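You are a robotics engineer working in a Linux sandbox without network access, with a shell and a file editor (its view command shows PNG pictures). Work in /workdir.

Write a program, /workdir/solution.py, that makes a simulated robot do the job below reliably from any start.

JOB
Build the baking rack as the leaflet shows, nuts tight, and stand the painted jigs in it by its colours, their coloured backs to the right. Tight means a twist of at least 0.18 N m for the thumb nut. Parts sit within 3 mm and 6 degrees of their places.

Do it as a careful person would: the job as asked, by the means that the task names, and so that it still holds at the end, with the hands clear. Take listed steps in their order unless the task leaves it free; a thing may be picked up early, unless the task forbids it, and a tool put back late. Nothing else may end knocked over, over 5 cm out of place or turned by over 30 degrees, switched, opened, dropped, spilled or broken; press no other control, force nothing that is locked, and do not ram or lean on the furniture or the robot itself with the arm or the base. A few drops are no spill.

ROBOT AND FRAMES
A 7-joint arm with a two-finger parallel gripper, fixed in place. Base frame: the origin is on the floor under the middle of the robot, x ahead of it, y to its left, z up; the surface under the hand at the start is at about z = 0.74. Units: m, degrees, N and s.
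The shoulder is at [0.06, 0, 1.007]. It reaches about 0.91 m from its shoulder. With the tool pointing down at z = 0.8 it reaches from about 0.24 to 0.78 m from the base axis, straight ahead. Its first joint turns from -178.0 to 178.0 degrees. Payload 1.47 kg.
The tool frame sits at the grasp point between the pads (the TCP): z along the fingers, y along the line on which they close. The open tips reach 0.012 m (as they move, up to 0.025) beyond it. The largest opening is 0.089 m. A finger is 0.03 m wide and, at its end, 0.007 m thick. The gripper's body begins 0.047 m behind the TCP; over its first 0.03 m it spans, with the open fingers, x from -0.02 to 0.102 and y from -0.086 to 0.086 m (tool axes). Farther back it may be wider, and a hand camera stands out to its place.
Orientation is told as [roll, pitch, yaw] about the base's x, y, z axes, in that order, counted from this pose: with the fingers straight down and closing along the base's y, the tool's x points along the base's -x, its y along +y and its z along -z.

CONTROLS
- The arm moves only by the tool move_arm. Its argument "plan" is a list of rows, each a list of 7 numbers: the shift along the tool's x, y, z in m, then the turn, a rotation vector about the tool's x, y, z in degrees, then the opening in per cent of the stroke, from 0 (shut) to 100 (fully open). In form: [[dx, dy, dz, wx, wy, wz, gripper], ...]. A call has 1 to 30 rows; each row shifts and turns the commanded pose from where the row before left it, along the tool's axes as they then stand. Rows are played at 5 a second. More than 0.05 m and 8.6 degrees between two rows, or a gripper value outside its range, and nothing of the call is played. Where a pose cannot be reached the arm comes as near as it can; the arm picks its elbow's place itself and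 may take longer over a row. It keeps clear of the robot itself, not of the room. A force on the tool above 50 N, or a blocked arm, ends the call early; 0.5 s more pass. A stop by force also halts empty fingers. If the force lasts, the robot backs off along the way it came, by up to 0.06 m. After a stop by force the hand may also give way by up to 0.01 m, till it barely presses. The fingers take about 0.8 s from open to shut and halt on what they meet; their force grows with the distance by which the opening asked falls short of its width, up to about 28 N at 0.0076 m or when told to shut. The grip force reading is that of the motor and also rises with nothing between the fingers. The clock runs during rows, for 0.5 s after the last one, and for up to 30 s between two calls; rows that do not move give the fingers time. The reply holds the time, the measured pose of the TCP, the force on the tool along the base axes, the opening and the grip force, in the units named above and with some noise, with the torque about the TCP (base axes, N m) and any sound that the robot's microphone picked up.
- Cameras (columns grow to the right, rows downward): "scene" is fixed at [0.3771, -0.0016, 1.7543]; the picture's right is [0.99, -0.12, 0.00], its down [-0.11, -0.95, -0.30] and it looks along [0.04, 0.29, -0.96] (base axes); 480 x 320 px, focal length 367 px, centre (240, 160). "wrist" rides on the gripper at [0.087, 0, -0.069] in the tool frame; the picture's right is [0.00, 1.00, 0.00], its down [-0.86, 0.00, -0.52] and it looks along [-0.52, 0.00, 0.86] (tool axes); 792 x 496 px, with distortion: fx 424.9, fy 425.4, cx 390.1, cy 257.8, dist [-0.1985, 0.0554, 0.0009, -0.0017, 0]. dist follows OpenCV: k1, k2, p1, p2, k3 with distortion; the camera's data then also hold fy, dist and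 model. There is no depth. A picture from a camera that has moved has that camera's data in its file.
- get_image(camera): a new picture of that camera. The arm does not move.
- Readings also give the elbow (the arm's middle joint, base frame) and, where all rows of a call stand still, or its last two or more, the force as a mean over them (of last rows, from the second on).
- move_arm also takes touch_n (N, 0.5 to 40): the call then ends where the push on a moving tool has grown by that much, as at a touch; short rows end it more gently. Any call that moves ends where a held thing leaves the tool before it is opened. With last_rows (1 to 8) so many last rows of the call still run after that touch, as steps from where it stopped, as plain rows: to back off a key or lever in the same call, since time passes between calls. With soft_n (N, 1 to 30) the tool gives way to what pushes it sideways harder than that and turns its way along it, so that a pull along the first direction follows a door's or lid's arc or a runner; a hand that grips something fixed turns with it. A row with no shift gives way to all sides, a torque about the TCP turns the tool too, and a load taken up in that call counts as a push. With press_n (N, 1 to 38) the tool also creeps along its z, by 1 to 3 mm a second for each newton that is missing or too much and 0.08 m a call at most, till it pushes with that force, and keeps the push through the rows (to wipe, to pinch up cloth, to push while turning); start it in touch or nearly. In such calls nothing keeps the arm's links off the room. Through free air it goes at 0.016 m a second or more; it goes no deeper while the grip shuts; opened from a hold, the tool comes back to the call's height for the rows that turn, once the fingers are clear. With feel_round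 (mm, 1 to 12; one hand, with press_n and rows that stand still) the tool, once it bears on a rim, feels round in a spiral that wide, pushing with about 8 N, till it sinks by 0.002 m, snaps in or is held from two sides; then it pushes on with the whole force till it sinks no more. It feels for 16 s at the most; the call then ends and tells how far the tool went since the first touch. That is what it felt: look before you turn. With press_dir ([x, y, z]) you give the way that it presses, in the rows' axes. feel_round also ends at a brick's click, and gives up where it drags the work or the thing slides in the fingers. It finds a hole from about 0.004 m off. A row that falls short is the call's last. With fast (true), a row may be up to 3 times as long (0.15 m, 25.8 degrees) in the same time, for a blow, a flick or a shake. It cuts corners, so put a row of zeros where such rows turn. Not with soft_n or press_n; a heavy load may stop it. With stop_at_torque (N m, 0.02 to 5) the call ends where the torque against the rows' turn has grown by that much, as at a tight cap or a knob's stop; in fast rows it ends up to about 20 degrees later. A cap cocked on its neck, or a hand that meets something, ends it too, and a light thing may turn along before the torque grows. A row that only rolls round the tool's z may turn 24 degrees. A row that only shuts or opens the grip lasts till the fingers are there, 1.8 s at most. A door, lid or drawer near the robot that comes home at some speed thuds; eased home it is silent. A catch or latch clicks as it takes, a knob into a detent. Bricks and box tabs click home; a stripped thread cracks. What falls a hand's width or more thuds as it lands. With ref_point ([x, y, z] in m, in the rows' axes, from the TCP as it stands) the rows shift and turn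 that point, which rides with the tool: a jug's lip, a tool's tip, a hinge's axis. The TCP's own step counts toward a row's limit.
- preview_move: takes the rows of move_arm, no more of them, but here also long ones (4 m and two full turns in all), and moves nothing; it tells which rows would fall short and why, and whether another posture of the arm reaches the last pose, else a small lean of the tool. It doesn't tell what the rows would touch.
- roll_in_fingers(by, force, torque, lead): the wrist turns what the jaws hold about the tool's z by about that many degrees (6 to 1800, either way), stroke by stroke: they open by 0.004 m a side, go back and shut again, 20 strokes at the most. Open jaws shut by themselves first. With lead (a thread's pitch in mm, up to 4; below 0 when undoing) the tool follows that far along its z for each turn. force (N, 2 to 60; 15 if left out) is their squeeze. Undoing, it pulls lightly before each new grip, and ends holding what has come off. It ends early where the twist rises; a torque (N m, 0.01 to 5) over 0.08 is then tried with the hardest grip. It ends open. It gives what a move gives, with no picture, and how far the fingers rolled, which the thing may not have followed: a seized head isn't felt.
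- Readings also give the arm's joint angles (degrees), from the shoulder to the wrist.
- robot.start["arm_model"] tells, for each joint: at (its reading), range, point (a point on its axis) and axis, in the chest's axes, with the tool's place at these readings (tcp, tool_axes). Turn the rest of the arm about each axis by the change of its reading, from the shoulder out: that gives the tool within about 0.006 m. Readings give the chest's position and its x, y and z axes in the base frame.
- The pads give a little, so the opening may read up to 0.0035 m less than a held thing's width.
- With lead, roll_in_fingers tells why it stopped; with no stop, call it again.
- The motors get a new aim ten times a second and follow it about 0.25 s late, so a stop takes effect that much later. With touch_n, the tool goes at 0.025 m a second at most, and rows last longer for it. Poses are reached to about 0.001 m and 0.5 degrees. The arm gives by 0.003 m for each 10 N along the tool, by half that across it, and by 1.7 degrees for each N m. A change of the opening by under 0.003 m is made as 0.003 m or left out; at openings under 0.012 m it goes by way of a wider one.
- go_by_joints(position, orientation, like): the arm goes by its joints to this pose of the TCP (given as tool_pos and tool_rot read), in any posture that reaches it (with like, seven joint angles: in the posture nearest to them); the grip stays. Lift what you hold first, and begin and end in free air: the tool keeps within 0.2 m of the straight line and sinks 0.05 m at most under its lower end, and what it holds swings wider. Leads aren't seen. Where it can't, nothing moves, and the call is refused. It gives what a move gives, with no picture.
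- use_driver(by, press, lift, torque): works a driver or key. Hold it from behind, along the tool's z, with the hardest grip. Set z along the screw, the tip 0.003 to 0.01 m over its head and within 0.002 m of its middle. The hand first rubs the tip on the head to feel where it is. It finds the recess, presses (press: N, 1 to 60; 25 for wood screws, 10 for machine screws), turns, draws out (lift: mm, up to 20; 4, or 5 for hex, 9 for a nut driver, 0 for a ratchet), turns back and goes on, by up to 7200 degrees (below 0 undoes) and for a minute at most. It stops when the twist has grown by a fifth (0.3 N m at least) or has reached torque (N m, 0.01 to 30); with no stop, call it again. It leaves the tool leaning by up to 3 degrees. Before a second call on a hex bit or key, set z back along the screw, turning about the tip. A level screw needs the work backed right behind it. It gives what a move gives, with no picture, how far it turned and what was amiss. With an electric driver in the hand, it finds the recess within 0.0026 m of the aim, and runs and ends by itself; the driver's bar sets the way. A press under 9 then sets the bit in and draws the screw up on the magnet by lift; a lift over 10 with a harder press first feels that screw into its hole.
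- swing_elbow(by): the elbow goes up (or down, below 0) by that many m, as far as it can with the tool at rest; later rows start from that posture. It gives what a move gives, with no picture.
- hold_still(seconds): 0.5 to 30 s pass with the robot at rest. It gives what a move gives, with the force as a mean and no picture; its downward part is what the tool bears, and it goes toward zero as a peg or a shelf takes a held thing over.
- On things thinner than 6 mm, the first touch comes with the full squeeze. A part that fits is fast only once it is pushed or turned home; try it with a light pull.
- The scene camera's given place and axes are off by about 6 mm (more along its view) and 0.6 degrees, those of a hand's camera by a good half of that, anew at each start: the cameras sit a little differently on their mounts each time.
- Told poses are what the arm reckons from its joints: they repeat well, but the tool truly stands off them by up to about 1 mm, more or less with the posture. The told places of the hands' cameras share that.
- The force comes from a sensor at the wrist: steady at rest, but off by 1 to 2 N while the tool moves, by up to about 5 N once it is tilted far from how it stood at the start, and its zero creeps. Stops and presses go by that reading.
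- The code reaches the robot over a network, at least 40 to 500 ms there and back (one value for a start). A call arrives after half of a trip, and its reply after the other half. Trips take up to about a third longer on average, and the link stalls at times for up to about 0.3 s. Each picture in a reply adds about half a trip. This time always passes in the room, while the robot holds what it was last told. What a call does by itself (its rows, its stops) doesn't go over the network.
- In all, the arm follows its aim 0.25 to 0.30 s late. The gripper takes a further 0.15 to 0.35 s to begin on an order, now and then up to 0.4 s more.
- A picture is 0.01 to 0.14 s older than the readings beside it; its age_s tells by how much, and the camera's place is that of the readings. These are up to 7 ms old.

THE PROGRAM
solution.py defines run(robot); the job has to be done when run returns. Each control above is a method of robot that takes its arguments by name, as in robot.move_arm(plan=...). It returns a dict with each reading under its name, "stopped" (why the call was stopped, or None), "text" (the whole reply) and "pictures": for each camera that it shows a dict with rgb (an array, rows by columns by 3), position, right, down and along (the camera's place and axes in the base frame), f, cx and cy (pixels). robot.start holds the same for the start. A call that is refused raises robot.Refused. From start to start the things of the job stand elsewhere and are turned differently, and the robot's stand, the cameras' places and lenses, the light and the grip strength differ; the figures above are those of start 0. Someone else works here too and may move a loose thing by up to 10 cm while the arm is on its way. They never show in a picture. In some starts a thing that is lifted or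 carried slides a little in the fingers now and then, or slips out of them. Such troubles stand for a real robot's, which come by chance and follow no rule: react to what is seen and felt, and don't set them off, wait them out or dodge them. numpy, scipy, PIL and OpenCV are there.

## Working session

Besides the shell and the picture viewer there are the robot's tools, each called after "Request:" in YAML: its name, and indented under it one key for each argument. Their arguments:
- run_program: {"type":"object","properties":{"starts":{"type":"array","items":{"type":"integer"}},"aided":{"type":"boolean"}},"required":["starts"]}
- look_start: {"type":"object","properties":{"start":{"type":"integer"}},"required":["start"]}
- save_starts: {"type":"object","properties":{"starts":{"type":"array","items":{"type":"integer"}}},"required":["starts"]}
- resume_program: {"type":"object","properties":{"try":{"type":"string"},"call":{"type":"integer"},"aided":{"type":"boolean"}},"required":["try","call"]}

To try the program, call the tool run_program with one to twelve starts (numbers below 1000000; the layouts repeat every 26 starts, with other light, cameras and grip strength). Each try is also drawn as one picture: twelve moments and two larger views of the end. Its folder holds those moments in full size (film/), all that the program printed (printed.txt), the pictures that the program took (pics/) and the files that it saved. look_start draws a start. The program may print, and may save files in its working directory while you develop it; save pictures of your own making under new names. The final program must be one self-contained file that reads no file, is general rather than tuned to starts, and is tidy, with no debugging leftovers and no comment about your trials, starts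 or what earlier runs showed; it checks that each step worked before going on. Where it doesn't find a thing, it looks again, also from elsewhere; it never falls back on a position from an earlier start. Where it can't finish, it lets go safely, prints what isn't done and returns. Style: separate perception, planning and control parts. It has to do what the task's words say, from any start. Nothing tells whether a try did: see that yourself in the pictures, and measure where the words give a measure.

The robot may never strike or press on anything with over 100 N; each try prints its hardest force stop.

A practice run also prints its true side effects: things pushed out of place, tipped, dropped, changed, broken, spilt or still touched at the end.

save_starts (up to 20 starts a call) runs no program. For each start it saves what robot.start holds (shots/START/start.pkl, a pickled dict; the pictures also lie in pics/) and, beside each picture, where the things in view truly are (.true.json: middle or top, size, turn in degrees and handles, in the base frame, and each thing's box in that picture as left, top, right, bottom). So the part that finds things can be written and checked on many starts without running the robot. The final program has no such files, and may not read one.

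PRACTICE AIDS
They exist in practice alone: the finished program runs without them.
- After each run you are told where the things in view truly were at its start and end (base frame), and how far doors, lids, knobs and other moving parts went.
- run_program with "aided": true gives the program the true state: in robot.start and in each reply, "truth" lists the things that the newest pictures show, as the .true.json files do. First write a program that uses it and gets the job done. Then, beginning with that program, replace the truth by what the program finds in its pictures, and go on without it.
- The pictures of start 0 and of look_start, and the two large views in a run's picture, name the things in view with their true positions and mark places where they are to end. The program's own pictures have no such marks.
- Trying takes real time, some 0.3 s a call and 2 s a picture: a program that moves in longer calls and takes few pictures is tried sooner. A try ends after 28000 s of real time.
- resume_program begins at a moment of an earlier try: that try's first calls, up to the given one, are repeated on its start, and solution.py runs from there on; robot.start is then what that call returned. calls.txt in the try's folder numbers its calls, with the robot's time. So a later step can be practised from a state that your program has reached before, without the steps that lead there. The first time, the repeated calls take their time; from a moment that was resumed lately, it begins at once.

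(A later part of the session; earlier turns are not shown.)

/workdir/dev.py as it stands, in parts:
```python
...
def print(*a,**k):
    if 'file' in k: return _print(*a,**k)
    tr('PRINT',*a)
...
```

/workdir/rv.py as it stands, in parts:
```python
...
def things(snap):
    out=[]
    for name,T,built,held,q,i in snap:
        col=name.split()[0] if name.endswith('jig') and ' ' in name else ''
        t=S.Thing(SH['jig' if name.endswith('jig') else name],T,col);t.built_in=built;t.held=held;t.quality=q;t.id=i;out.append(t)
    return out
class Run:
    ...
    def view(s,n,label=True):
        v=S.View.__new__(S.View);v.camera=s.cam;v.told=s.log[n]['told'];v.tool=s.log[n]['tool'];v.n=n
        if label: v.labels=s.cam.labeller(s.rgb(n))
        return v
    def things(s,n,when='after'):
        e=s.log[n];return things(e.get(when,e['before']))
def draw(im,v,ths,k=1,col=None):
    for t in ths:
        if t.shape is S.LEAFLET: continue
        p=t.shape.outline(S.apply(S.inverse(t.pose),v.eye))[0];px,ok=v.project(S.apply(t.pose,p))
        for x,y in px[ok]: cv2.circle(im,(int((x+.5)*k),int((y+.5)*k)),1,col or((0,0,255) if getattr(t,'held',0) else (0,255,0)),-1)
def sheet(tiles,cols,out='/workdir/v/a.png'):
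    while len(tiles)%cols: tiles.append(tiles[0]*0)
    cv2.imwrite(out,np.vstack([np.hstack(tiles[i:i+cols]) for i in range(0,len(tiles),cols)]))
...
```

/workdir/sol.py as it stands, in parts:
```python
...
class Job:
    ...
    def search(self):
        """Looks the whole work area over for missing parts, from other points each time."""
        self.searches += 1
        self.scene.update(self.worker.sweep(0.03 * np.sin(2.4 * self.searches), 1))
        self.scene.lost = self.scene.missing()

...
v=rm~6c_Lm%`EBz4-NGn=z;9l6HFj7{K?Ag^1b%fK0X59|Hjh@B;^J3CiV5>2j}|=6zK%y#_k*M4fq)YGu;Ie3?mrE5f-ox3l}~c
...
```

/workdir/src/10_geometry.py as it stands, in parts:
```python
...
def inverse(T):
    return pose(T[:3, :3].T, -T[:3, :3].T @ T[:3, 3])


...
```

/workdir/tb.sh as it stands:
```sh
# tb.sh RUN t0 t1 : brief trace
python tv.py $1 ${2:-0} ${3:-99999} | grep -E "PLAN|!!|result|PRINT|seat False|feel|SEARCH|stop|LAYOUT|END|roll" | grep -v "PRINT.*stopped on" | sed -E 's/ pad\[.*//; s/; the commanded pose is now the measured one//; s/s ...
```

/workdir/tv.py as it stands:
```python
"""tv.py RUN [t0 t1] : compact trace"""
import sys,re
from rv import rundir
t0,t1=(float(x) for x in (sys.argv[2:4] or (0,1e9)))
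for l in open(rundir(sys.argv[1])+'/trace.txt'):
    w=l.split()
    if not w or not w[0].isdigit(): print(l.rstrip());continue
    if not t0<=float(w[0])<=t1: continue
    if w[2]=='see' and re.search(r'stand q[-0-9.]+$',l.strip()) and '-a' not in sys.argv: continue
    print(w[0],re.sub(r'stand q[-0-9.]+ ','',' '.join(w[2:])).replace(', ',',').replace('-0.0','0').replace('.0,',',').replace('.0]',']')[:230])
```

View /workdir/v/a.png

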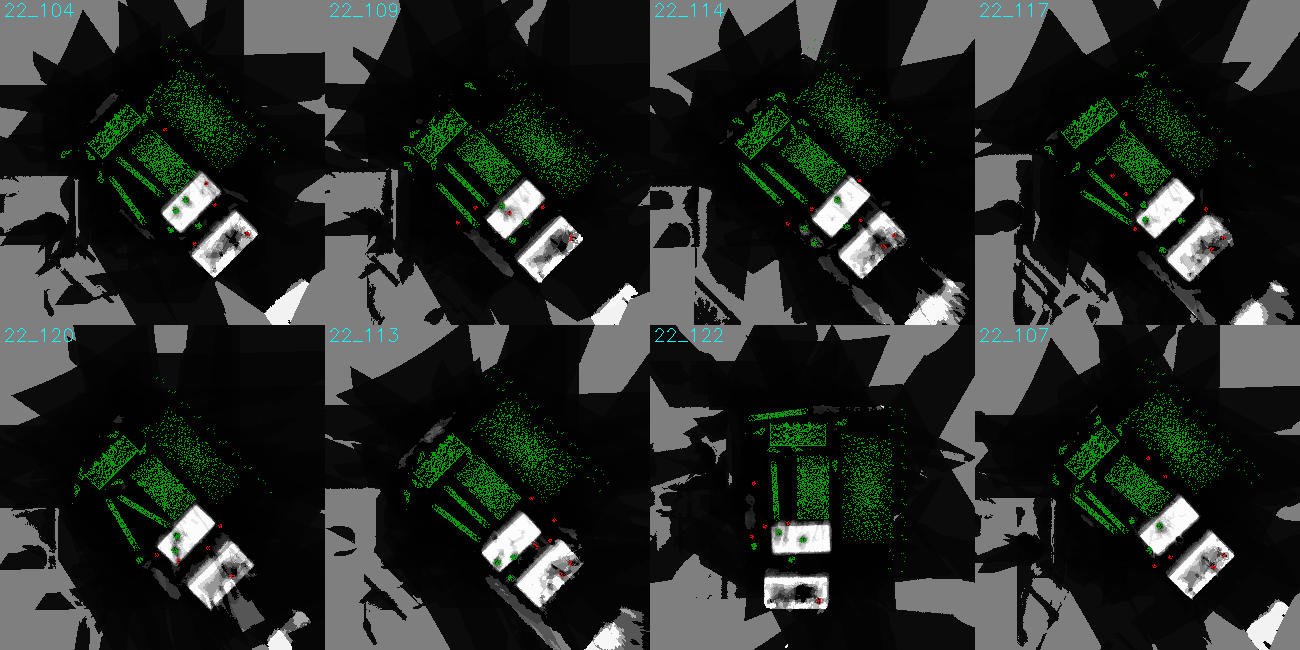

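```bash
cd /workdir && W=150 bash tb.sh 22_122 | grep -vE "roll|PRINT" | head -30; python tv.py 22_122 | grep -E "bar" | cut -c1-250 | tail -20;  W=150 bash tb.sh 22_113 | grep -vE "roll|PRINT" | head -30; python tv.py 22_113 | grep -E "short" | cut -c1-250 | tail -20
```

```text
50 PLAN 4 rear left spacer :: pink jig@[-91.2,86.7,6.3] up0.08 q0.25 drag51/12.4
96 PLAN 4 rear left spacer :: pink jig@[-133.4,82.5,6.3] up0.01 q0.78 drag16/11.5
130 PLAN 4 rear left spacer :: pink jig@[-138.4,75.9,6.1] up03 q0.72 T3>5/11.4 (('edges',1),-90)
176 PLAN 4 rear left spacer :: blue jig@[-152.3,-71.2,7] up0.01 q0.59 drag81/12.3
208 PLAN 4 rear left spacer :: blue jig@[-130.4,-85,6.2] up0.01 q0.75 drag54/10.5
275 SEARCH lost 0
275 PLAN 4 rear left spacer :: blue jig@[-120.1,-88.1,7.4] up0.06 q0.57 drag38/12.2
311 PLAN 4 rear left spacer :: blue jig@[-109.7,-115.2,7.7] up0.05 q0.76 drag22/10.7
342 PLAN 4 rear left spacer :: blue jig@[-119.8,-98.6,6.2] up0.02 q0.80 T17>10/10.7 (('edges',-1),-105)
386 PLAN 4 rear left spacer :: long spacer@[144,-99.8,24.8] up1.00 q0.56 F1>1/-0.2 ((17,-1),0)
430 result [-105.8,36.2,32.5] q0.45 misfit 0.21
430 PLAN 3 rear right spacer :: short spacer@[-14.6,-235.6,11.9] up-1.00 q0.82 F30>30/0.3 ((-8.5,1),-30)
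480 result [-105.8,-35.9,19.5] q0.27 misfit 0.22
512 SEARCH lost 0
512 PLAN 2 rear right spacer :: long spacer@[157.7,-192.9,24.8] up-1.00 q0.91 F1>1/-0.1 ((-17,1),0)
562 result [106.7,36.1,32.5] q0.63 misfit 0.33
562 PLAN 1 front right spacer :: short spacer@[198.7,-244.3,11.8] up-1.00 q0.89 F1>1/-0.1 ((-8.5,1),0)
606 result [106.4,-36.7,19.5] q0.32 misfit 0.37
606 PLAN 2 rear bar :: bar@[14.2,-151.2,0] up1.00 q0.72 F1>1/0.7 ((0,1),0)
648 result [0,-36.8,13.9] q0.64 misfit 0.68
680 SEARCH lost 0
680 PLAN 1 rear bar :: None
711 SEARCH lost 0
711 PLAN 1 rear bar :: None
747 SEARCH lost 0
747 PLAN 1 rear bar :: None
782 SEARCH lost 0
782 PLAN 1 rear bar :: None
813 SEARCH lost 0
813 PLAN 1 rear bar :: None
275 ERR slotted bar@[-290,-140,14]t0:ok
480 see [76,77] -bar
480 ERR slotted bar@[-290,-140,14]t0:LOST
512 see [78,89] +bar[-289,-139.8,0.2]q0.56
512 ERR slotted bar@[-290,-140,14]t0:ok
562 see [94,95] -bar +fallen bar[6.4,48.4,-8.1]q0.42
562 ERR slotted bar@[-290,-140,14]t0:LOST
606 PLAN 2 rear bar :: bar@[14.2,-151.2,0] up1.00 q0.72 F1>1/0.7 ((0,1),0) pad[0,12] open9
609 see [102] ~fallen bar[-2.2,0.2,0]q0.47
680 PLAN 1 rear bar :: None
680 PRINT no move was found for: rear bar
711 PLAN 1 rear bar :: None
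711 PRINT no move was found for: rear bar
747 PLAN 1 rear bar :: None
747 PRINT no move was found for: rear bar
782 PLAN 1 rear bar :: None
782 PRINT no move was found for: rear bar
813 PLAN 1 rear bar :: None
813 PRINT no move was found for: rear bar
813 PRINT Not done: rear bar,rear left nut,rear right nut,front left nut,front right nut,rear jig 1 (blue),rear jig 2 (bronze),rear jig 3 (pink),rear jig 4 (bronze),rear jig 5 (blue),front jig 1 (bronze),front jig 2 (green),front jig 
132 SEARCH lost 2
132 PLAN 4 rear left spacer :: pink jig@[-143.5,38.3,6.3] up01 q0.44 drag28/11.8
170 PLAN 4 rear left spacer :: pink jig@[-143.2,66.8,6.3] up02 q0.69 T14>10/12.0 (('edges',-1),105)
220 PLAN 4 rear left spacer :: short spacer@[327.1,22.5,12.1] up1.00 q0.77 F45>45/1.1 ((8.5,-1),45)
262 feel dz-21.6 it sank and bears again,or is held from two sides
274 result [-106.3,-36.3,19.5] q0.22 misfit 0.26
274 PLAN 3 rear left spacer :: long spacer@[154.8,90.7,25.2] up-1.00 q0.82 F30>30/0.4 ((-17,1),30)
316 feel dz-36.4 it sank and bears again,or is held from two sides
329 result [-102,53.2,33.4] q0.57 misfit 6.80
329 PLAN 3 rear left spacer :: long spacer@[-102,53.2,33.4] up0.95 q0.57 F6>15/1.2 ((8,-1),-15)
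378 result [-106,35.9,32.5] q0.49 misfit 0.20
378 PLAN 2 rear right spacer :: long spacer@[282.3,92.8,25.3] up-1.00 q0.84 F45>45/1.6 ((-8,1),45)
433 result [105.9,36.5,32.5] q0.27 misfit 0.27
433 PLAN 1 front right spacer :: short spacer@[302.6,-32.3,7.5] up00 q0.42 F30>60/4.0 ((8.5,-1),60)
458 !! approach Stale
471 PLAN 1 front right spacer :: None
471 PLAN 1 front right spacer :: None
471 PLAN 1 front right spacer :: None
471 PLAN 1 front right spacer :: None
471 PLAN 1 front right spacer :: None
471 PLAN 1 front right spacer :: None
471 PLAN 1 front right spacer :: None
471 END
70 see [0,17] +long spacer[154.9,90.9,25.1]q0.77 +long spacer[282,93.2,25.1]q0.78 +short spacer[327.3,23.2,12.1]q0.82 +short spacer[456.4,-39.3,23.6]q0.39 +short spacer[449.8,17.3,26.9]q0.21 +short spacer[301.8,-31.9,11.8]q0.28 +nut[
70 ERR short spacer@[302,-32,8]t90:[0.3,0.5,3.6]/26 green jig@[-168,-26,32]t80:LOST
132 see [18,29] ~short spacer[0.2,-0.2,-4.5]q0.54
132 ERR short spacer@[302,-33,8]t90:ok
157 lower short 5.9 [-0.3,0.1,0.8] drag
209 lower short 1.8 [-0.2,0.2,0.6] seat
220 PLAN 4 rear left spacer :: short spacer@[327.1,22.5,12.1] up1.00 q0.77 F45>45/1.1 ((8.5,-1),45) pad[0,8] open9
256 lower short 26.7 [-0.8,-0.4,-0.6] onto_studs
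274 see [44,45] ~short spacer[-1,-0.6,-0.6]q0.22
308 lower short 41.8 [1.5,2.1,0.8] onto_studs
411 ERR short spacer@[-105,-38,21]t0:[0.7,1.7,-1.4]/0 long spacer@[-105,34,34]t0:[0.4,1.8,-1.4]/0
433 ERR short spacer@[-105,-37,21]t0:ok long spacer@[-105,35,34]t0:ok
433 PLAN 1 front right spacer :: short spacer@[302.6,-32.3,7.5] up00 q0.42 F30>60/4.0 ((8.5,-1),60) pad[11.6,3.3] open9
458 ERR short spacer@[324,-108,8]t90:LOST
471 see [66,67] -short spacer ~nut[-0.7,-0.2,-1.4]q0.61
471 ERR baking stand@[1,-1,40]t0:[-0.2,1.8,-1.4]/0 short spacer@[-105,-37,21]t0:[0.2,1.9,-1.4]/0 long spacer@[-105,35,34]t0:[-0.1,2,-1.4]/0 nut@[240,-186,21]t7:[-0.7,0.7,-2.3]/7
```

```bash
cd /workdir && python rv.py 22_122 0 1 2 3 && python - <<'E'
import cv2,numpy as np
a=cv2.imread('/workdir/v/a.png');print(a.shape);cv2.imwrite('/workdir/v/a.png',cv2.resize(a,None,fx=.8,fy=.8,interpolation=cv2.INTER_AREA))
E
```

```text
(992, 1584, 3)
```

View /workdir/v/a.png

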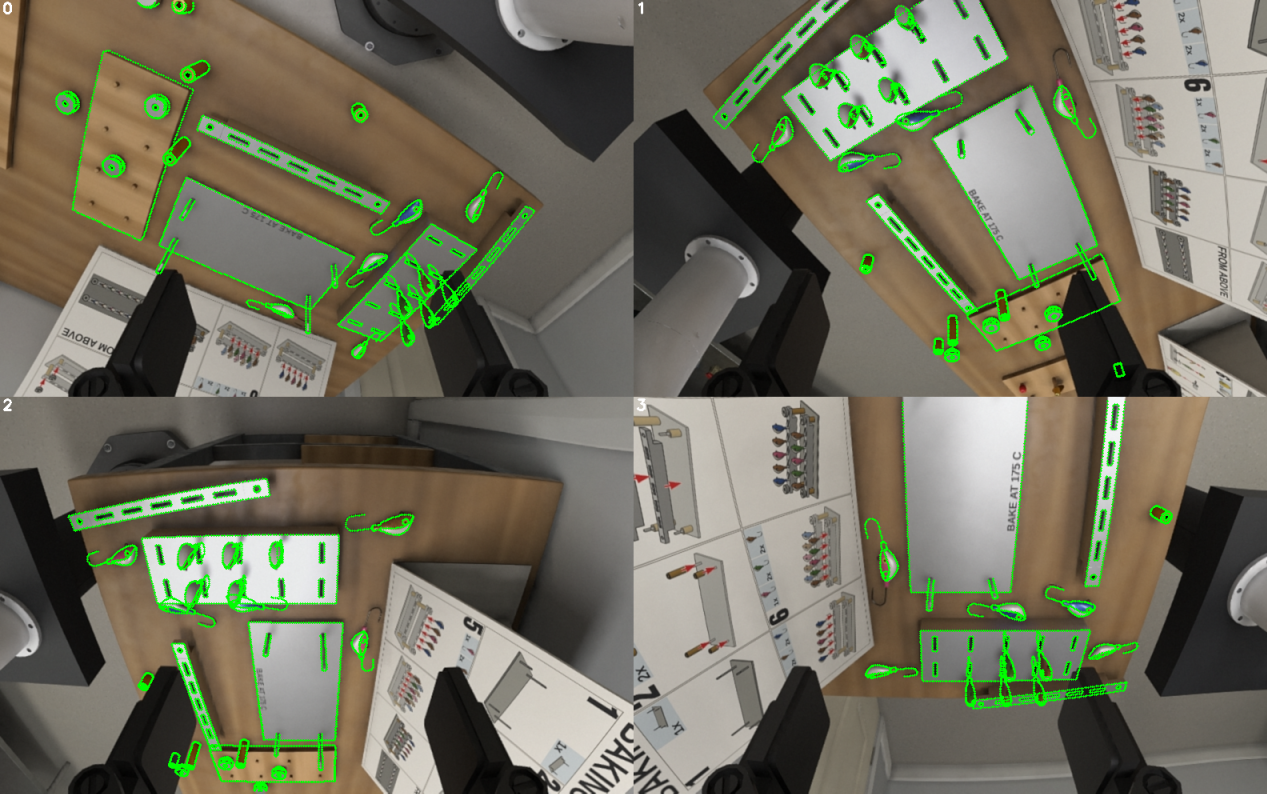

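```bash
cd /workdir && python tv.py 22_118 1315 1420 | cut -c1-220; W=150 bash tb.sh 22_118 1420 | grep -v PRINT | head -20;  W=150 bash tb.sh 22_107 | grep -v PRINT | sed -n '1,200p' | grep -n "front right nut" | head -3
```

```text
1329 grip w23.5 f28
1333 hold 141 [0,0,0] [0,0,0] q-0.36
1335 stop go_by_joints the held thing left the tool; the commanded pose is now the measured one
1335 !! travel Trouble stopped on the way (the held thing left the tool; the commanded pose is now the measured one)
1335 PRINT stopped on the way (the held thing left the tool; the commanded pose is now the measured one)
1344 see [142,144] +nut[89.3,-195,13.2]q0.28
1344 PLAN 1 front right nut :: nut@[89.3,-195,13.2] up-0.99 q0.28 T6>6/8.2 ((2.7,-1),180) pad[0,4] open9
1351 !! approach Stale
1356 PLAN 1 front right nut :: nut@[89.4,-194.9,13.2] up-0.99 q08 T6>6/8.2 ((2.7,-1),180) pad[0,4] open9
1362 !! approach Stale
1366 PLAN 1 front right nut :: nut@[89.1,-195,13.2] up-0.99 q-0.23 T6>6/8.2 ((2.7,-1),180) pad[0,4] open9
1385 !! grip Trouble the fingers missed the nut
1385 PRINT the fingers missed the nut
1397 PLAN 1 front right nut :: nut@[89.1,-195,13.2] up-0.99 q-0.12 T6>6/8.3 ((2.7,-1),180) pad[0,4] open9
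1418 !! grip Trouble the fingers missed the nut
1418 PRINT the fingers missed the nut
1430 PLAN 1 front right nut :: nut@[89,-195.1,13.2] up-0.99 q-0.23 T6>6/8.3 ((2.7,-1),180)
1451 !! grip Trouble the fingers missed the nut
1492 SEARCH lost 0
1492 PLAN 1 front right nut :: nut@[85.9,-196.9,11.3] up-0.93 q0.21 T6>6/7.6 ((2.7,-1),-165)
1498 !! approach Stale
1503 PLAN 1 front right nut :: nut@[86.2,-197.4,11.3] up-0.93 q03 T6>6/7.5 ((2.7,-1),-165)
1508 !! approach Stale
1513 PLAN 1 front right nut :: nut@[86.1,-197.7,11.3] up-0.93 q0.09 T6>6/7.5 ((2.7,-1),-165)
1532 !! grip Trouble the fingers missed the nut
1543 PLAN 1 front right nut :: nut@[86,-197.4,11.3] up-0.93 q04 T9>9/8.0 ((2.7,-1),-150)
1564 !! grip Trouble the fingers missed the nut
1576 PLAN 1 front right nut :: nut@[85.6,-197.7,11.3] up-0.93 q0.24 T21>21/8.3 ((2.7,-1),180)
1596 !! grip Trouble the fingers missed the nut
1608 PLAN 1 front right nut :: nut@[85.4,-197.6,11.3] up-0.93 q0.29 T6>6/8.6 ((2.7,-1),165)
1628 !! grip Trouble the fingers missed the nut
1639 PLAN 1 front right nut :: nut@[85.8,-197.4,11.3] up-0.93 q0.01 T7>7/8.7 ((2.7,-1),-165)
1658 !! grip Trouble the fingers missed the nut
1671 PLAN 1 front right nut :: nut@[85.7,-197.6,11.3] up-0.93 q01 T9>9/8.8 ((2.7,-1),150)
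1691 !! grip Trouble the fingers missed the nut
1702 PLAN 1 front right nut :: nut@[86.1,-197.6,11.2] up-0.93 q05 T7>7/8.8 ((2.7,-1),-165)
33:1057 PLAN 1 front right nut :: nut@[-260.8,53.6,13.7] up-0.75 q0.12 drag36/8.5
34:1089 PLAN 1 front right nut :: nut@[-280.5,56.9,3.2] up1.00 q0.58 F1>1/0.8 ((2.7,-1),0)
40:1383 PLAN 1 front right nut :: nut@[106,-36,49.4] up1.00 q-0.14 tighten
```

```bash
cd /workdir && W=150 bash tb.sh 22_107 600 1900| grep -v PRINT | head -60
```

```text
618 roll 900.0 dz-1.6 None
652 roll 221.0 dz-1.2 the twist at the wrist rose to the torque asked for
661 result [-106.3,36.2,75.4] q0.48 misfit 0.15
661 PLAN 3 rear right nut :: nut@[-167.7,63.1,18.9] up1.00 q0.67 F1>1/0 ((2.7,-1),0)
752 roll 1020.0 dz-0.8 None
812 roll 900.0 dz-2.9 None
847 roll 272.0 dz-1.6 the twist at the wrist rose to the torque asked for
856 result [106.4,35.7,75.4] q0.47 misfit 0.18
856 PLAN 2 front left nut :: nut@[-197.6,163.9,9.9] up0.90 q0.01 F26>1/1.8 ((2.7,-1),0)
951 roll 1000.0 dz-2.0 None
1013 roll 900.0 dz-2.2 None
1048 roll 298.0 dz-0.4 the twist at the wrist rose to the torque asked for
1057 result [-106.2,-36,49.4] q0.45 misfit 0.10
1057 PLAN 1 front right nut :: nut@[-260.8,53.6,13.7] up-0.75 q0.12 drag36/8.5
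1089 PLAN 1 front right nut :: nut@[-280.5,56.9,3.2] up1.00 q0.58 F1>1/0.8 ((2.7,-1),0)
1189 roll 1050.0 dz-1.4 None
1249 roll 900.0 dz0.1 None
1311 roll 900.0 dz1.5 None
1372 roll 900.0 dz1.0 None
1383 result [105.9,-35.8,49.4] q-0.14 misfit 0.08
1383 PLAN 1 front right nut :: nut@[106,-36,49.4] up1.00 q-0.14 tighten
1387 !! approach Stale
1392 PLAN 1 front right nut :: nut@[106,-36,49.4] up1.00 q0.08 tighten
1396 !! approach Stale
1401 PLAN 1 front right nut :: nut@[106,-36,49.4] up1.00 q0.03 tighten
1480 roll 1080.0 dz-0.6 None
1542 roll 960.0 dz0.1 None
1603 roll 900.0 dz0.5 None
1664 roll 900.0 dz0.7 None
1675 PLAN 1 front right nut :: nut@[106,-36,49.4] up1.00 q04 tighten
1679 !! approach Stale
1683 PLAN 1 front right nut :: nut@[106,-36,49.4] up1.00 q0.11 tighten
1688 !! approach Stale
1692 PLAN 1 front right nut :: nut@[106,-36,49.4] up1.00 q0.02 tighten
1772 roll 1080.0 dz-0.6 None
1835 roll 960.0 dz1.3 None
1896 roll 900.0 dz1.9 None
```

```bash
cd /workdir && python tv.py 22_107 1040 1200 | cut -c1-220;  python tv.py 22_107 1375 1420 | cut -c1-220; python - <<'E'
import rv
R=rv.Run('22_107')
print([(k,round(e['t'])) for k,e in enumerate(R.log) if 1040<e['t']<1420])
E
```

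```text
1048 roll 298.0 dz-0.4 the twist at the wrist rose to the torque asked for
1057 ERR slotted bar@[0,34,54]t0:ok slotted bar@[1,-37,28]t0:ok
1057 result [-106.2,-36,49.4] q0.45 misfit 0.10
1057 PLAN 1 front right nut :: nut@[-260.8,53.6,13.7] up-0.75 q0.12 drag36/8.5
1078 lower short 7.6 [-0.2,-0.3,0.4] drag
1089 see [96,97] -nut +nut[-280.5,56.9,3.2]q0.58
1089 PLAN 1 front right nut :: nut@[-280.5,56.9,3.2] up1.00 q0.58 F1>1/0.8 ((2.7,-1),0) pad[0,5] open9
1107 grip w25.3 f24
1110 hold 100 [0,0,0] [0,0,0] q-0.22
1118 hold 101 [0,0,0] [0,0,0] q-0.34
1122 seat True [0.7,0.3,3.2] [0.5,0.8,-0.6]
1189 roll 1050.0 dz-1.4 None
1383 see [102,103] ~bronze jig[0,-0.5,2]q0.48
1383 ERR bronze jig@[294,-80,5]t90:[2.8,-1.7,1.6]/2
1383 result [105.9,-35.8,49.4] q-0.14 misfit 0.08
1383 PLAN 1 front right nut :: nut@[106,-36,49.4] up1.00 q-0.14 tighten
1387 !! approach Stale
1392 see [105,106] ~green jig[-0.7,0.8,-1.1]q0.63
1392 PLAN 1 front right nut :: nut@[106,-36,49.4] up1.00 q0.08 tighten
1396 !! approach Stale
1401 PLAN 1 front right nut :: nut@[106,-36,49.4] up1.00 q0.03 tighten
1415 grip w25.3 f24
[(92, 1054), (93, 1057), (94, 1066), (95, 1072), (96, 1086), (97, 1089), (98, 1095), (99, 1102), (100, 1110), (101, 1118), (102, 1380), (103, 1383), (104, 1387), (105, 1389), (106, 1392), (107, 1396), (108, 1398), (109, 1401), (110, 1405), (111, 1410)]
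```

```bash
cd /workdir && python rv.py 22_107 95 99 100 101 104 111 -l -c 270,130,530,380 && cp v/a.png v/b.png && python rv.py 22_118 140 141 145 148 149 150 -l -c 270,130,530,380 && python - <<'E'
import cv2,numpy as np
a=cv2.imread('/workdir/v/a.png');b=cv2.imread('/workdir/v/b.png');cv2.imwrite('/workdir/v/a.png',np.vstack([b,a]))
E
```

```text
(no output)
```

View /workdir/v/a.png

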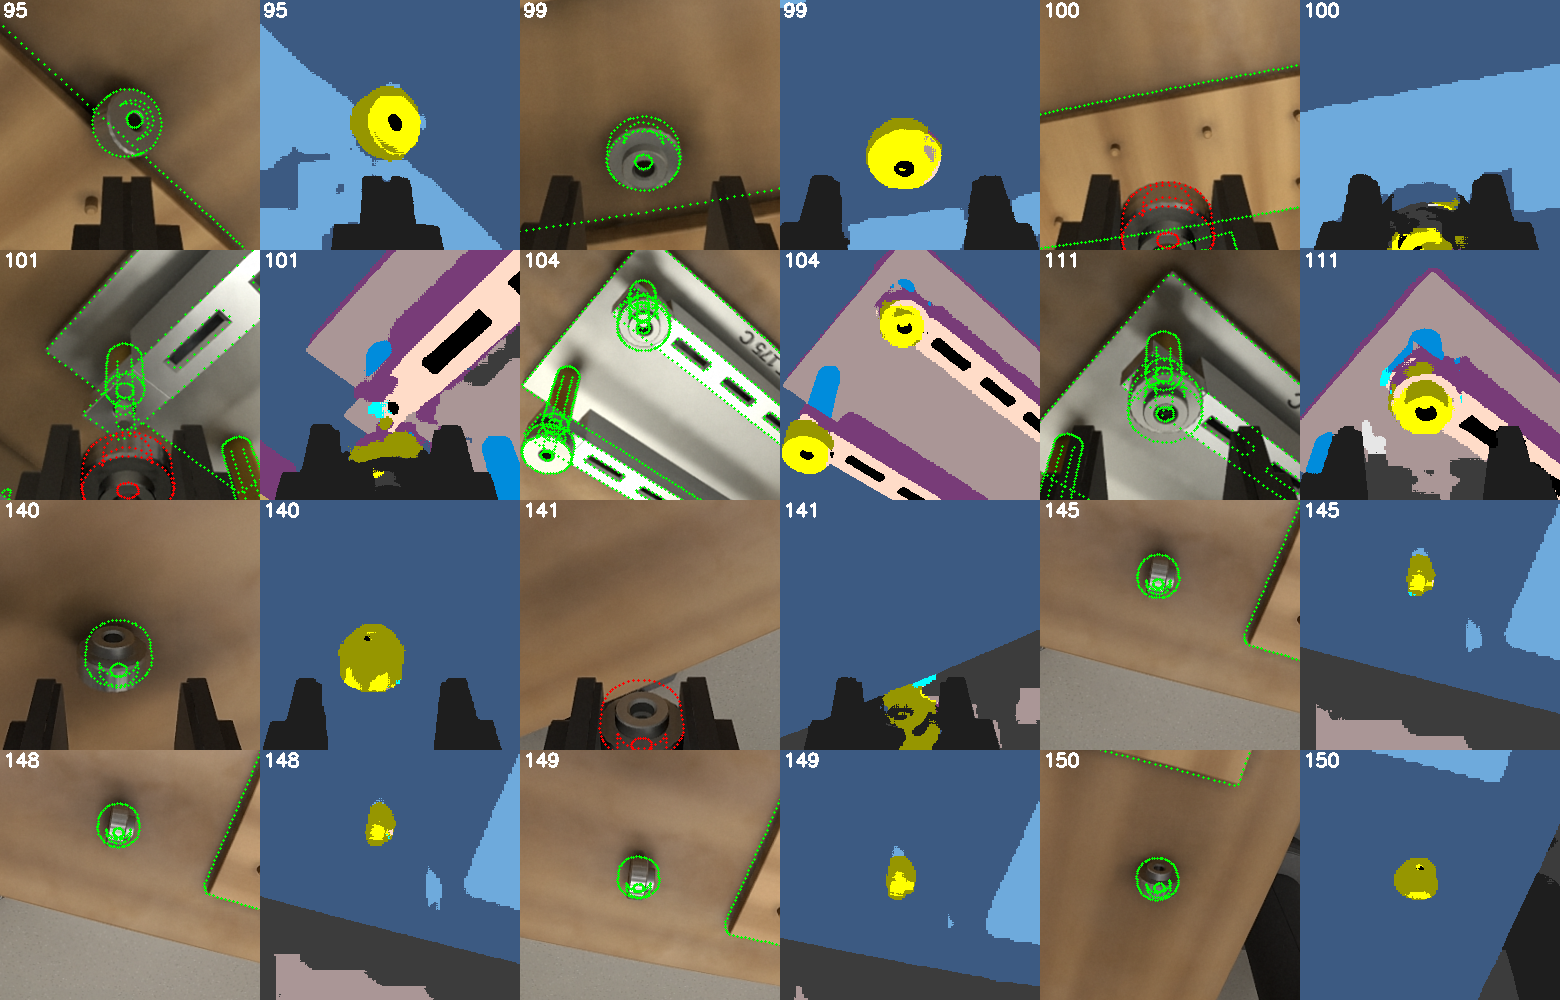

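```bash
cd /workdir && cat mem.log | tail -5; grep -n "" runs/022_start114/calls.txt | awk -F: '$1>5' | grep -E " 20(8[4-9]|9[0-4])\." | cut -c1-260; python - <<'E'
import re,numpy as np,glob
# go_by_joints durations vs joint change
rows=[]
for d in glob.glob('/workdir/runs/022_*'):
    M=[l for l in open(d+'/moves.txt')];J=[l for l in open(d+'/joints.txt') if l.startswith('OK')]
    k=0;t0=0;p0=None
    for l in M:
        t=float(l.split()[0]);p=np.array(eval(re.findall(r'\[[^\]]*\]',l)[-2 if 'go_by' in l else 1])) if 'go_by' in l else None
        if 'go_by_joints' in l:
            q=[np.array(eval(x)) for x in re.findall(r'\[[^\]]*\]',J[k])];k+=1
            rows.append((np.abs(q[2]-q[0]).max(),t-t0))
            if 'held thing' in l: print(d[-3:],t,q)
        t0=t
r=np.array(rows)
for a in (0,10,20,40,60,90,130,180,250):
    s=r[(r[:,0]>=a)&(r[:,0]<a*1.3+8)]
    if len(s): print(a,len(s),np.percentile(s[:,1],[5,50]).round(1))
E
cat lab2.py
```

```text
00:05 707 3277
00:07 787 3196
00:09 802 3182
00:11 978 3006
00:13 799 3185
749:749 2084.3 s move_arm
750:750 2086.5 s move_arm
751:751 2088.3 s move_arm
752:752 2088.6 s get_image
753:753 2091.6 s go_by_joints
754:754 2093.5 s move_arm
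118 1335.3 [array([  8.,  -1.,  -0., 128.,   0.,  53.,  -9.]), array([  4.,   2.,   0., 124.,   0.,  54.,  47.]), array([  6.,   2.,  -2., 124.,   0.,  54.,  46.])]
114 1494.7 [array([ 31.,  -0.,   1., 127.,   0.,  53.,  -3.]), array([18., 34.,  0., 80.,  0., 67., 78.]), array([ 29.,  13.,  -3., 108.,   0.,  59.,  28.])]
114 2091.6 [array([ 14.,  11.,  -0., 114.,  28.,  72.,  51.]), array([ 22., -15.,  -0., 135.,  -3.,  16.,  30.]), array([ 22., -15.,   0., 135.,  -4.,  16.,  30.])]
109 223.8 [array([ 6., 24., -1., 94.,  0., 62., 48.]), array([ 38.,   9.,   0., 115.,  -3.,  57., -65.]), array([ 23.,  15.,   1., 106.,  -2.,  60., -17.])]
0 77 [1.  1.5]
10 423 [1.2 1.6]
20 311 [1.3 2.2]
40 440 [1.8 2.6]
60 452 [2.3 3. ]
90 283 [3.  3.7]
130 168 [3.6 4.6]
180 36 [5.4 7.8]
250 50 [6.2 6.6]
"""lab2.py RUN... : training labels from job runs -> data/jRUN_n.npz"""
import os,sys;os.environ['OPENBLAS_NUM_THREADS']='1'
import numpy as np,cv2,pickle,json
cv2.setNumThreads(1)
import rv,sol as S,eng,fitrest as FR
from labels import ANY,PEGBOX
import types;TP=types.ModuleType('tp');TP.__dict__.update(S.__dict__);exec(open('tpose.py').read(),TP.__dict__)
KEY={'stand':'stand','bar':'bar','holder':'holder','peg board':'board','short spacer':'short','long spacer':'long','nut':'nut','jig':'jig'}
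A=pickle.load(open('fit2.pkl','rb'));pic0=rv.START['pictures']['wrist']
def mid(t): return S.apply(t.pose,(0,0,{S.BAR:.014,S.STAND:.039}.get(t.shape,0)))
def tname(t): return {S.BAR:'slotted bar',S.STAND:'baking stand',S.NUT:'thumb nut'}.get(t.shape,t.name.replace('jig','bait fish jig'))
def one(R,n,out,ths,truth):
    v=R.view(n);P=v.pose;rgb=R.rgb(n);w=R.log[n]['width']
    c=eng.Cam(dict(pic0,rgb=rgb,position=P[:3,3],right=P[:3,0],down=P[:3,1],along=P[:3,2]))
    F=FR.tableframe(out);g=FR.ground(c,F);lab=np.full((496,792),eng.TABLE,'u1');u,vv=g[...,0],g[...,1]
    lab[(u<-.324)|(vv<-.25)|(u>.38)|(vv>.125)&(u>-.23)|(vv>.27)]=ANY;lab[(u<-.345)|(vv<-.27)&(u<.5)]=eng.REST
    if R.layout==5: lab[:]=ANY
    dep=np.full((496,792),9,'f4');ids=np.full((496,792),255,'u1');ign=[]
    for k,T,sc in out:
        if k=='leaflet': eng.render(c,FR.M[k],T,lab,dep)
        if k=='board2':
            if sc>.15: eng.render(c,FR.M[k],T,lab,dep);eng.render(c,PEGBOX,T,lab,dep)
            else: eng.render(c,eng.Mesh().box(90,150,0,55,ANY,ANY),T,lab,dep)
        if k=='board': eng.render(c,FR.M[k],T,lab,dep)
    good=[]
    for t in ths:
        if t.shape.name not in KEY or t.shape is S.PEG_BOARD: continue
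        small=t.shape in S.SMALL_PARTS
        if small and not v.project(S.apply(t.pose,t.shape.marks[::9]))[1].any(): good.append(t);continue
        first=any(S.distance(T[:3,3],t.pose[:3,3])<.0015 and s>.45 and (t.shape is not S.JIG or S.turn_between(T,t.pose)<20) for k,T,s in out)
        B=S.Blocks([o for o in ths if o is not t])
        pri=S.trust(.0006,2.5 if t.shape is S.JIG else 1 if small else .2) if not t.built_in else S.trust(.0007,4 if t.shape is S.JIG else 1.5 if small else .3)
        us=[x for x in truth if x['name']==tname(t)];x=min(us,key=lambda x:S.distance(x['centre'],mid(t)),default=None)
        d=S.distance(x['centre'],mid(t)) if x else None;sure=False
        if t.shape is S.JIG and x and d<.012:
            if t.held: P,c_=TP.held_pose(x,v.tool,R.log[n]['hold'] if R.new else S.on_facet(R.log[n]['hold'],1 if R.log[n]['hold'][1,2]<0 else -1) if S.by_the_edges(R.log[n]['hold']) else R.log[n]['hold'])
            else: P,c_=TP.tpose(x,t.pose,S.trust(.01,3))
            if c_<12 and (t.held or first or x['tilt']<12 or t.quality>.5 and x['centre'][2]<.7465): t.pose=P;sure=True;d=0;pri=S.trust(.0004,1.2)
        T,e=S.fit([v],t.shape,t.pose,pri,(5,4,3),B)
        agree=d is not None and d<.0022 and (not(t.held or t.built_in) or abs(min(x['tilt'],180-x['tilt'])-min(a:=S.angle_between(t.pose[:3,2],S.Z),180-a))<4)
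        ok=sure or first and (d is None or d<.003 or d>.02) or agree and (t.built_in or t.held and t.shape is not S.JIG or not small or abs(t.pose[2,2])>.985 and e.quality>.3) or t.built_in and (d is None or d>.02) or e.quality>.55 or t.held and t.shape is S.NUT and e.quality>.2
        if not ok:
            ign.append((t.pose[:3,3],.047 if t.shape is S.JIG else .03 if small else 1));continue
        good.append(t);eng.render(c,FR.M[KEY[t.shape.name]],T if e.quality>.35 else t.pose,lab,dep,ids,1 if t.held else 0,FR.COL.get(t.colour,eng.BLUE))
    for x in truth:
        if not any(tname(t)==x['name'] and S.distance(mid(t),x['centre'])<.004 for t in good) and max(x['size'])<.3 and any(k in x['name'] for k in('jig','spacer','thumb','slotted','stand')): ign.append((np.array(x['centre']),max(x['size'])/2+.008))
    ray=S.unit(eng.rays(c))
    for p,r in ign: lab[np.linalg.norm(np.cross(ray,(p-c.p)@c.R),axis=2)<r]=255
    fm=v.labels[0]==21;k,lb=cv2.connectedComponents(fm.astype('u1'));fm=np.isin(lb,[j for j in set(lb[-1]) if j]);fm[:270]=0
    held=(ids==1);l2=np.zeros_like(lab);eng.render(c,eng.fingers((14.3,.8,0,14.7,0,7.8),w),v.tool,l2,dep);pads=l2==21
    fm=(fm&~(held&~pads))|(cv2.erode(pads.astype('u1'),np.ones((5,5)))>0)
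    lab[fm]=21;return rgb,lab,(lab==255).mean()
def go(r,most=140):
    R=rv.Run(r);R.new=int(r.split('_')[0])>18;R.layout=int(R.d.split('start')[1])%26;out=A[R.layout or 100];N=min(len(R.log),len(R.files))
    n0=next(n for n in range(N) if 'after' not in R.log[n] or R.log[n]['t']>R.log[0]['t'] and R.log[n]['caller']!='views_of');keep=[]
    for n in range(N):
        e=R.log[n]
        if not any(S.distance(e['tool'][:3,3],R.log[m]['tool'][:3,3])<.02 and S.turn_between(e['tool'],R.log[m]['tool'])<10 and n-m<40 for m in keep): keep.append(n)
    if len(keep)>most: keep=sorted(np.random.default_rng(0).choice(keep,most,False))
    k=0
    for n in keep:
        ths=R.things(n0,'before') if n<n0 else R.things(n)
        if sum(t.shape in S.PART_COUNTS for t in ths)<20: continue
        rgb,lab,f=one(R,n,out,ths,R.log[n]['truth'] or [])
        if f<.5: np.savez_compressed(f'data/j{r}_{n}.npz',rgb=rgb,lab=lab);k+=1
    print(r,N,len(keep),k,flush=True)
if __name__=='__main__':
    import multiprocessing as mp;mp.Pool(2).map(go,sys.argv[1:],1)
```

```bash
cd /workdir && cat > seats.py <<'E'
import sys,re,glob
for d in sorted(glob.glob('runs/%s_*'%sys.argv[1])):
    out=[];cur=None
    for l in open(d+'/trace.txt'):
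        if 'PLAN' in l:
            if cur and cur[1]: out.append(cur)
            m=re.search(r' jig@.* ([FHS]\d+>\d+)/.*\(\(.(\w)',l);cur=[l.split()[0]+m[1]+m[2],''] if m else None
        elif cur:
            if 'lower short' in l and 'probe' in l: cur[1]+='%d '%round(float(l.split()[4]))
            elif ' seat ' in l: cur[1]+='T' if 'True' in l else 'F '
    if cur and cur[1]: out.append(cur)
    print(d[-3:],'clean',sum(c[1]=='T' for c in out),'of',len(out),*['%s:%s;'%tuple(c) for c in out if c[1]!='T'])
E
python seats.py 022
```

```text
104 clean 9 of 14 1464H62>29e:11 11 11 F 11 11 11 11 11 F T; 1571F1>3f:10 12 T; 1622H62>29e:11 11 11 F 11 11 11 9 11 F T; 2353F1>3f:8 11 T; 2450H28>59e:10 T;
105 clean 14 of 17 1538H45>44e:7 7 9 F 9 9 9 F 7 7 10 7 9 F 9 9 9 9 T; 1673F6>3f:10 4 10 F T; 2117H26>59e:10 10 10 F 10 10 8 F 10 10 10 10 9 F 7 7 9 6 9 F T;
107 clean 0 of 0
108 clean 15 of 23 1336F3>5e:12 12 8 F 11 11 11 F 10 11 8 12 8 F 11 11 11 8 11 F T; 1572H61>29e:11 11 11 F 11 11 11 8 11 F T; 1704H61>29e:10 8 10 F 10 10 10 F 8 8 10 7 10 F T; 1834H61>29e:11 11 10 F 11 11 10 9 11 F 11 11 T; 2050H41>44e:10 10 10 F 5 5 10 F 10 10 10 10 10 F 2 T; 2271F2>3f:9 11 T; 2323F3>5e:12 12 11 F 15 11 10 F 9 9 9 13 8 F 10 13 9 14 14 F F F F F ; 2717F1>3f:10 T;
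109 clean 0 of 0
113 clean 0 of 0
114 clean 7 of 15 67H3>74e:12 12 11 F 11 12 11 F 10 T; 1714F6>3f:11 10 T; 1965F1>3f:10 12 T; 2562H18>74e:9 T; 2640F3>3f:6 7 6 F 6 6 9 F 6 6 10 8 10 F 6 6 8 7 10 F T; 3012F2>5e:12 12 10 F 12 10 12 F 11 11 11 T; 3241H39>78f:10 10 10 F 10 10 9 F 9 9 8 8 8 F 7 7 6 6 5 F T; 3403F14>74e:2 T;
117 clean 13 of 14 1948H61>29e:7 7 8 F 9 9 9 F 7 8 9 8 9 F 8 8 8 8 8 F T;
118 clean 0 of 0
120 clean 10 of 15 1397F12>74e:9 T; 1498F1>3f:1 T; 1832F1>3f:4 11 1 T; 1883F2>3f:5 8 4 F 7 10 5 F 8 10 T; 2091F1>3f:1 10 T;
121 clean 13 of 15 1538F1>3f:9 11 T; 1744F1>3f:9 T;
122 clean 0 of 0
```

```bash
cd /workdir && python tv.py 22_117 1948 2015 | grep -vE "ERR|see " | cut -c1-150; python tv.py 22_105 1538 1620 | grep -vE "ERR|see " | cut -c1-150;  python tv.py 22_105 2117 2160 | grep -vE "ERR|see " | cut -c1-150; python tv.py 22_108 2050 2100 | grep -vE "ERR|see " | cut -c1-150; python tv.py 22_120 1883 1970 | grep -vE "ERR|see " | cut -c1-150; cat tpose.py
```

```text
1948 result [-87.6,35.8,104.3] q0.24 misfit 0.07
1948 PLAN 1 rear jig 3 :: pink jig@[-290.5,-217.3,5.8] up01 q0.81 H61>29/6.0 (('edges',1),-30) pad[-10.5,4.3] open9
1962 aim err [-1.4,-0.1,2.1] tilt 91/90 yaw -1 q0.68
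1968 grip w20.5 f28
1971 hold 199 [0,0,0] [0,0,0] q07
1971 true [0.3,4.9,2] 5 seen [0.3,4.9,2] 5 c11
1981 hold 200 [0,0,0] [0,0,0] q0.01
1981 true [-4.4,3.1,4.1] 8 seen [-4.4,3.1,4.1] 8 c12
1986 lower short 6.6 [0.7,0.3,0] probe
1989 lower short 7.4 [0.8,0.2,0.1] probe
1993 lower short 8.0 [0.9,0.7,0.2] probe
1993 seat False [-1.2,-1.1,22.5] [0.9,0.7,0.2]
1994 hold 201 [0,0,0] [0,0,0] q-0.16
1994 true [-13,3.6,8.8] 29 seen [-13,3.6,8.8] 29 c19
2001 hold 202 [0,0,0] [0,0,0] q-0.17
2001 true [-11.4,2.9,8.6] 29 seen [-11.4,2.9,8.6] 29 c14
2006 lower short 9.4 [1,0.2,0.3] probe
2009 lower short 9.0 [0.7,-0.3,-0.2] probe
2012 lower short 8.7 [0.9,0,0] probe
2012 seat False [-1.1,-1.2,23.2] [0.9,0,0]
2014 hold 203 [0,0,0] [0,0,0] q-0.13
2014 true [-6.2,3.7,5.4] 10 seen [-6.2,3.7,5.4] 10 c16
1538 result [-52.4,-35.8,78.3] q0.32 misfit 0.18
1538 PLAN 4 front jig 1 :: pink jig@[-212.7,-246.3,6.1] up0.00 q0.56 H45>44/6.0 (('edges',1),-45) pad[-11.6,3.3] open9
1560 aim err [-0.9,0,1.5] tilt 90/90 yaw -1 q0.79
1566 grip w20.7 f27
1569 hold 137 [-1,0.4,1.1] [-18,-2.2,-20] q0.52
1569 true [1.4,-1,-0.9] 2 seen [-2,-0.6,1.9] 27 c0
1580 hold 138 [0,0,0] [0,0,0] q0.18
1580 true [-2.4,0.3,2] 28 seen [-2.4,0.3,2] 28 c4
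1584 lower short 6.8 [-0.5,0.1,-0.4] probe
1588 lower short 6.8 [-1,-0.5,-0.2] probe
1591 lower short 9.3 [-1,-0.1,-0.1] probe
1591 seat False [-1.9,-1.6,23.8] [-1,-0.1,-0.1]
1593 hold 139 [0,0,0] [0,0,0] q03
1593 true [4.1,0.1,-4.2] 3 seen [4.1,0.1,-4.2] 3 c1
1599 hold 140 [0,0,0] [0,0,0] q08
1599 true [1.1,0.6,-1.3] 3 seen [1.1,0.6,-1.3] 3 c2
1603 lower short 9.0 [-1,-0.3,-0.1] probe
1606 lower short 9.3 [-0.9,0,-0.2] probe
1609 lower short 9.2 [-0.8,-0.1,-0.2] probe
1609 seat False [-1.4,-1.7,23.7] [-0.8,-0.1,-0.2]
1611 hold 141 [0,0,0] [0,0,0] q02
1611 true [-5.3,0.6,4.2] 29 seen [-5.3,0.6,4.2] 29 c5
1617 hold 142 [0,0,0] [0,0,0] q0.10
1617 true [-2,-0.1,2.1] 27 seen [-2,-0.1,2.1] 27 c4
2117 PLAN 1 front jig 1 :: bronze jig@[-244.1,-236.4,7.2] up0.06 q0.62 H26>59/6.7 (('edges',1),60) pad[10.5,4.3] open5
2127 aim err [-0.7,0.8,0.8] tilt 87/88 yaw 0 q0.31
2132 grip w20.7 f27
2136 hold 203 [0,0,0] [0,0,0] q00
2136 true [-1.1,0.2,-1.6] 4 seen [-1.1,0.2,-1.6] 4 c0
2147 hold 204 [0,0,0] [0,0,0] q02
2147 true [0.5,0.8,1.1] 2 seen [0.5,0.8,1.1] 2 c2
2150 lower short 10.1 [0.1,0.7,-0.3] probe
2153 lower short 10.3 [-0.3,0.6,-0.5] probe
2156 lower short 10.1 [0,0.8,-0.7] probe
2156 seat False [-1.2,-1.2,24.6] [0,0.8,-0.7]
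2158 hold 205 [0,0,0] [0,0,0] q0.06
2158 true [5.5,1.2,8.8] 26 seen [5.5,1.2,8.8] 26 c5
2050 PLAN 1 rear jig 3 :: pink jig@[-259.8,-219.1,8.6] up0.04 q0.71 H41>44/6.2 (('edges',-1),-45) pad[-11.6,3.3] open9
2066 aim err [0.3,-1.1,0.1] tilt 89/89 yaw 0 q0.63
2072 grip w20.8 f28
2076 hold 192 [0,0,0] [0,0,0] q0.03
2076 true [4.6,1.8,-4.9] 5 seen [4.6,1.8,-4.9] 5 c2
2085 hold 193 [0,0,0] [0,0,0] q08
2085 true [4.1,-1.4,-5.7] 21 seen [4.1,-1.4,-5.7] 21 c19
2089 lower short 10.0 [-0.7,-1.1,0.1] probe
2092 lower short 10.1 [0,-0.9,-0.1] probe
2094 lower short 10.1 [-0.5,-1,-0.5] probe
2094 seat False [1.6,1.4,24.6] [-0.5,-1,-0.5]
2097 hold 194 [0,0,0] [0,0,0] q0.32
2097 true [-1,-0.4,0] 7 seen [-1,-0.4,0] 7 c14
1883 result [-51.9,-35.9,78.3] q0.18 misfit 0.04
1883 PLAN 3 front jig 1 :: bronze jig@[-253.3,-125.9,66.4] up1.00 q0.44 F2>3/0.1 (('flanks',-1),0) pad[0,12] open9
1902 aim err [-1.4,-0.2,-1] tilt 6/6 yaw 0 q0.39
1907 grip w12.3 f28
1911 hold 193 [0,0,0] [0,0,0] q0.17
1911 true [1.4,-1.1,-1.2] 1 seen [1.4,-1.1,-1.2] 1 c2
1917 hold 194 [0,0,0] [0,0,0] q0.15
1917 true [2.1,-1,-1] 1 seen [2.1,-1,-1] 1 c1
1921 lower short 4.7 [-0.2,1.1,-0.1] probe
1924 lower short 8.2 [-0.3,0,-0.5] probe
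1928 lower short 4.3 [-0.5,1,-0.6] probe
1928 seat False [-1.3,0,18.6] [-0.5,1,-0.6]
1930 hold 195 [0,0,0] [0,0,0] q0.07
1930 true [2.2,-0.6,-1.3] 1 seen [2.2,-0.6,-1.3] 1 c1
1935 hold 196 [0,0,0] [0,0,0] q0.22
1935 true [2.3,-0.6,-0.6] 1 seen [2.3,-0.6,-0.6] 1 c1
1939 lower short 7.0 [-0.2,0.1,-1] probe
1942 lower short 9.6 [0.6,0.6,0] probe
1946 lower short 5.0 [0.5,1.9,0.2] probe
1946 seat False [-1.6,-1.3,19.5] [0.5,1.9,0.2]
1947 hold 197 [0,0,0] [0,0,0] q0.11
1947 true [2.1,-1.3,-0.6] 1 seen [2.1,-1.3,-0.6] 1 c2
1953 hold 198 [0,0,0] [0,0,0] q0.23
1953 true [2.3,-0.7,-1] 1 seen [2.3,-0.7,-1] 1 c1
1956 lower short 8.2 [-0.1,0,-0.3] probe
1959 lower short 9.8 [0.5,0.5,0.1] probe
1966 lower short 0.9 [0.2,1.2,0.3] <genexpr>
1966 seat True [-1.2,-1.4,0.9] [0.2,1.2,0.3]

from scipy.optimize import least_squares
def tpose(u,start,pri):
    "pose of a jig that agrees with truth entry u, near start (pri = weight matrix); gives pose, cost"
    W=np.linalg.cholesky(pri).T
    def f(x):
        T=stepped(start,x);fl=np.hypot(*T[:2,0])
        return np.concatenate([(T[:3,3]-u['centre'])/4e-4,[fl*((heading(T[:3,0])-u['yaw']+180)%360-180)/.5,(angle_between(T[:3,2],Z)-u['tilt'])/.5],W@x])
    r=least_squares(f,np.r_[u['centre']-start[:3,3],1e-3,1e-3,1e-3],x_scale=[1e-3]*3+[.02]*3,max_nfev=25);return stepped(start,r.x),2*r.cost
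def jig_options(u,old):
    "poses of a loose jig that agree with the truth"
    Y0=flat_pose(*u['centre'],u['yaw']);S=[shifted(old,u['centre']-old[:3,3])] if old is not None else []
    if u['tilt']<35: S+=[Y0@pose(rot(Y,-max(u['tilt'],1)))]+([Y0@pose(rot(a,u['tilt'])) for a in(X,-X,Y)] if abs(u['tilt']-7)>2 else [])
    else: S+=[Y0@pose(rot(X,s*u['tilt'])@rot(Z,-s*r)) for s in(1,-1) for r in ((1.5,) if u['centre'][2]<.7465 else (1.5,35,-35))]
    out=[tpose(u,T,trust(.01,4)) for T in S];return [T for T,c in out if c<25]
def held_pose(u,tool,hold):
    opts=[hold]+([on_facet(hold,facet_of(hold)),on_facet(hold,-facet_of(hold))] if by_the_edges(hold) else [])
    opts=opts[1:] or opts;pri=trust((.004,.001,.005),(2,12,2),tool[:3,:3])
    R=[tpose(u,tool@inverse(h)@np.eye(4),pri) for h in opts];return min(((T,c+3*k) for k,(T,c) in enumerate(R)),key=lambda r:r[1])
```

```bash
cd /workdir && cat > hv.py <<'E'
"hv.py RUN:n ... in-hand crops with believed hold (red)"
import sys,rv,cv2,numpy as np,sol as S,vis
tiles=[];C={}
for a in sys.argv[1:]:
    r,n=a.split(':');n=int(n);R=C.setdefault(r,None) or rv.Run(r);C[r]=R;v=R.view(n);e=R.log[n]
    t=[t for t in R.things(n,'before') if t.held][0];t.pose=e['tool']@S.inverse(e['hold'])
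    x0,y0,x1,y1=270,150,530,496
    im=np.uint8(255*(R.rgb(n)[...,::-1]/255.)**.7).copy();rv.draw(im,v,[t]);lab=np.array(vis.PAL,np.uint8)[v.labels[0]].copy()
    for i in(im,lab):
        i=i[y0:y1,x0:x1].copy();cv2.putText(i,a[3:],(3,16),0,.5,(255,255,255),1);tiles.append(i)
rv.sheet(tiles,6)
E
python hv.py 22_117:199 22_117:200 22_105:137 22_105:140 22_105:203 22_105:204 22_108:193 22_120:193 22_120:194
```

```text
(no output)
```

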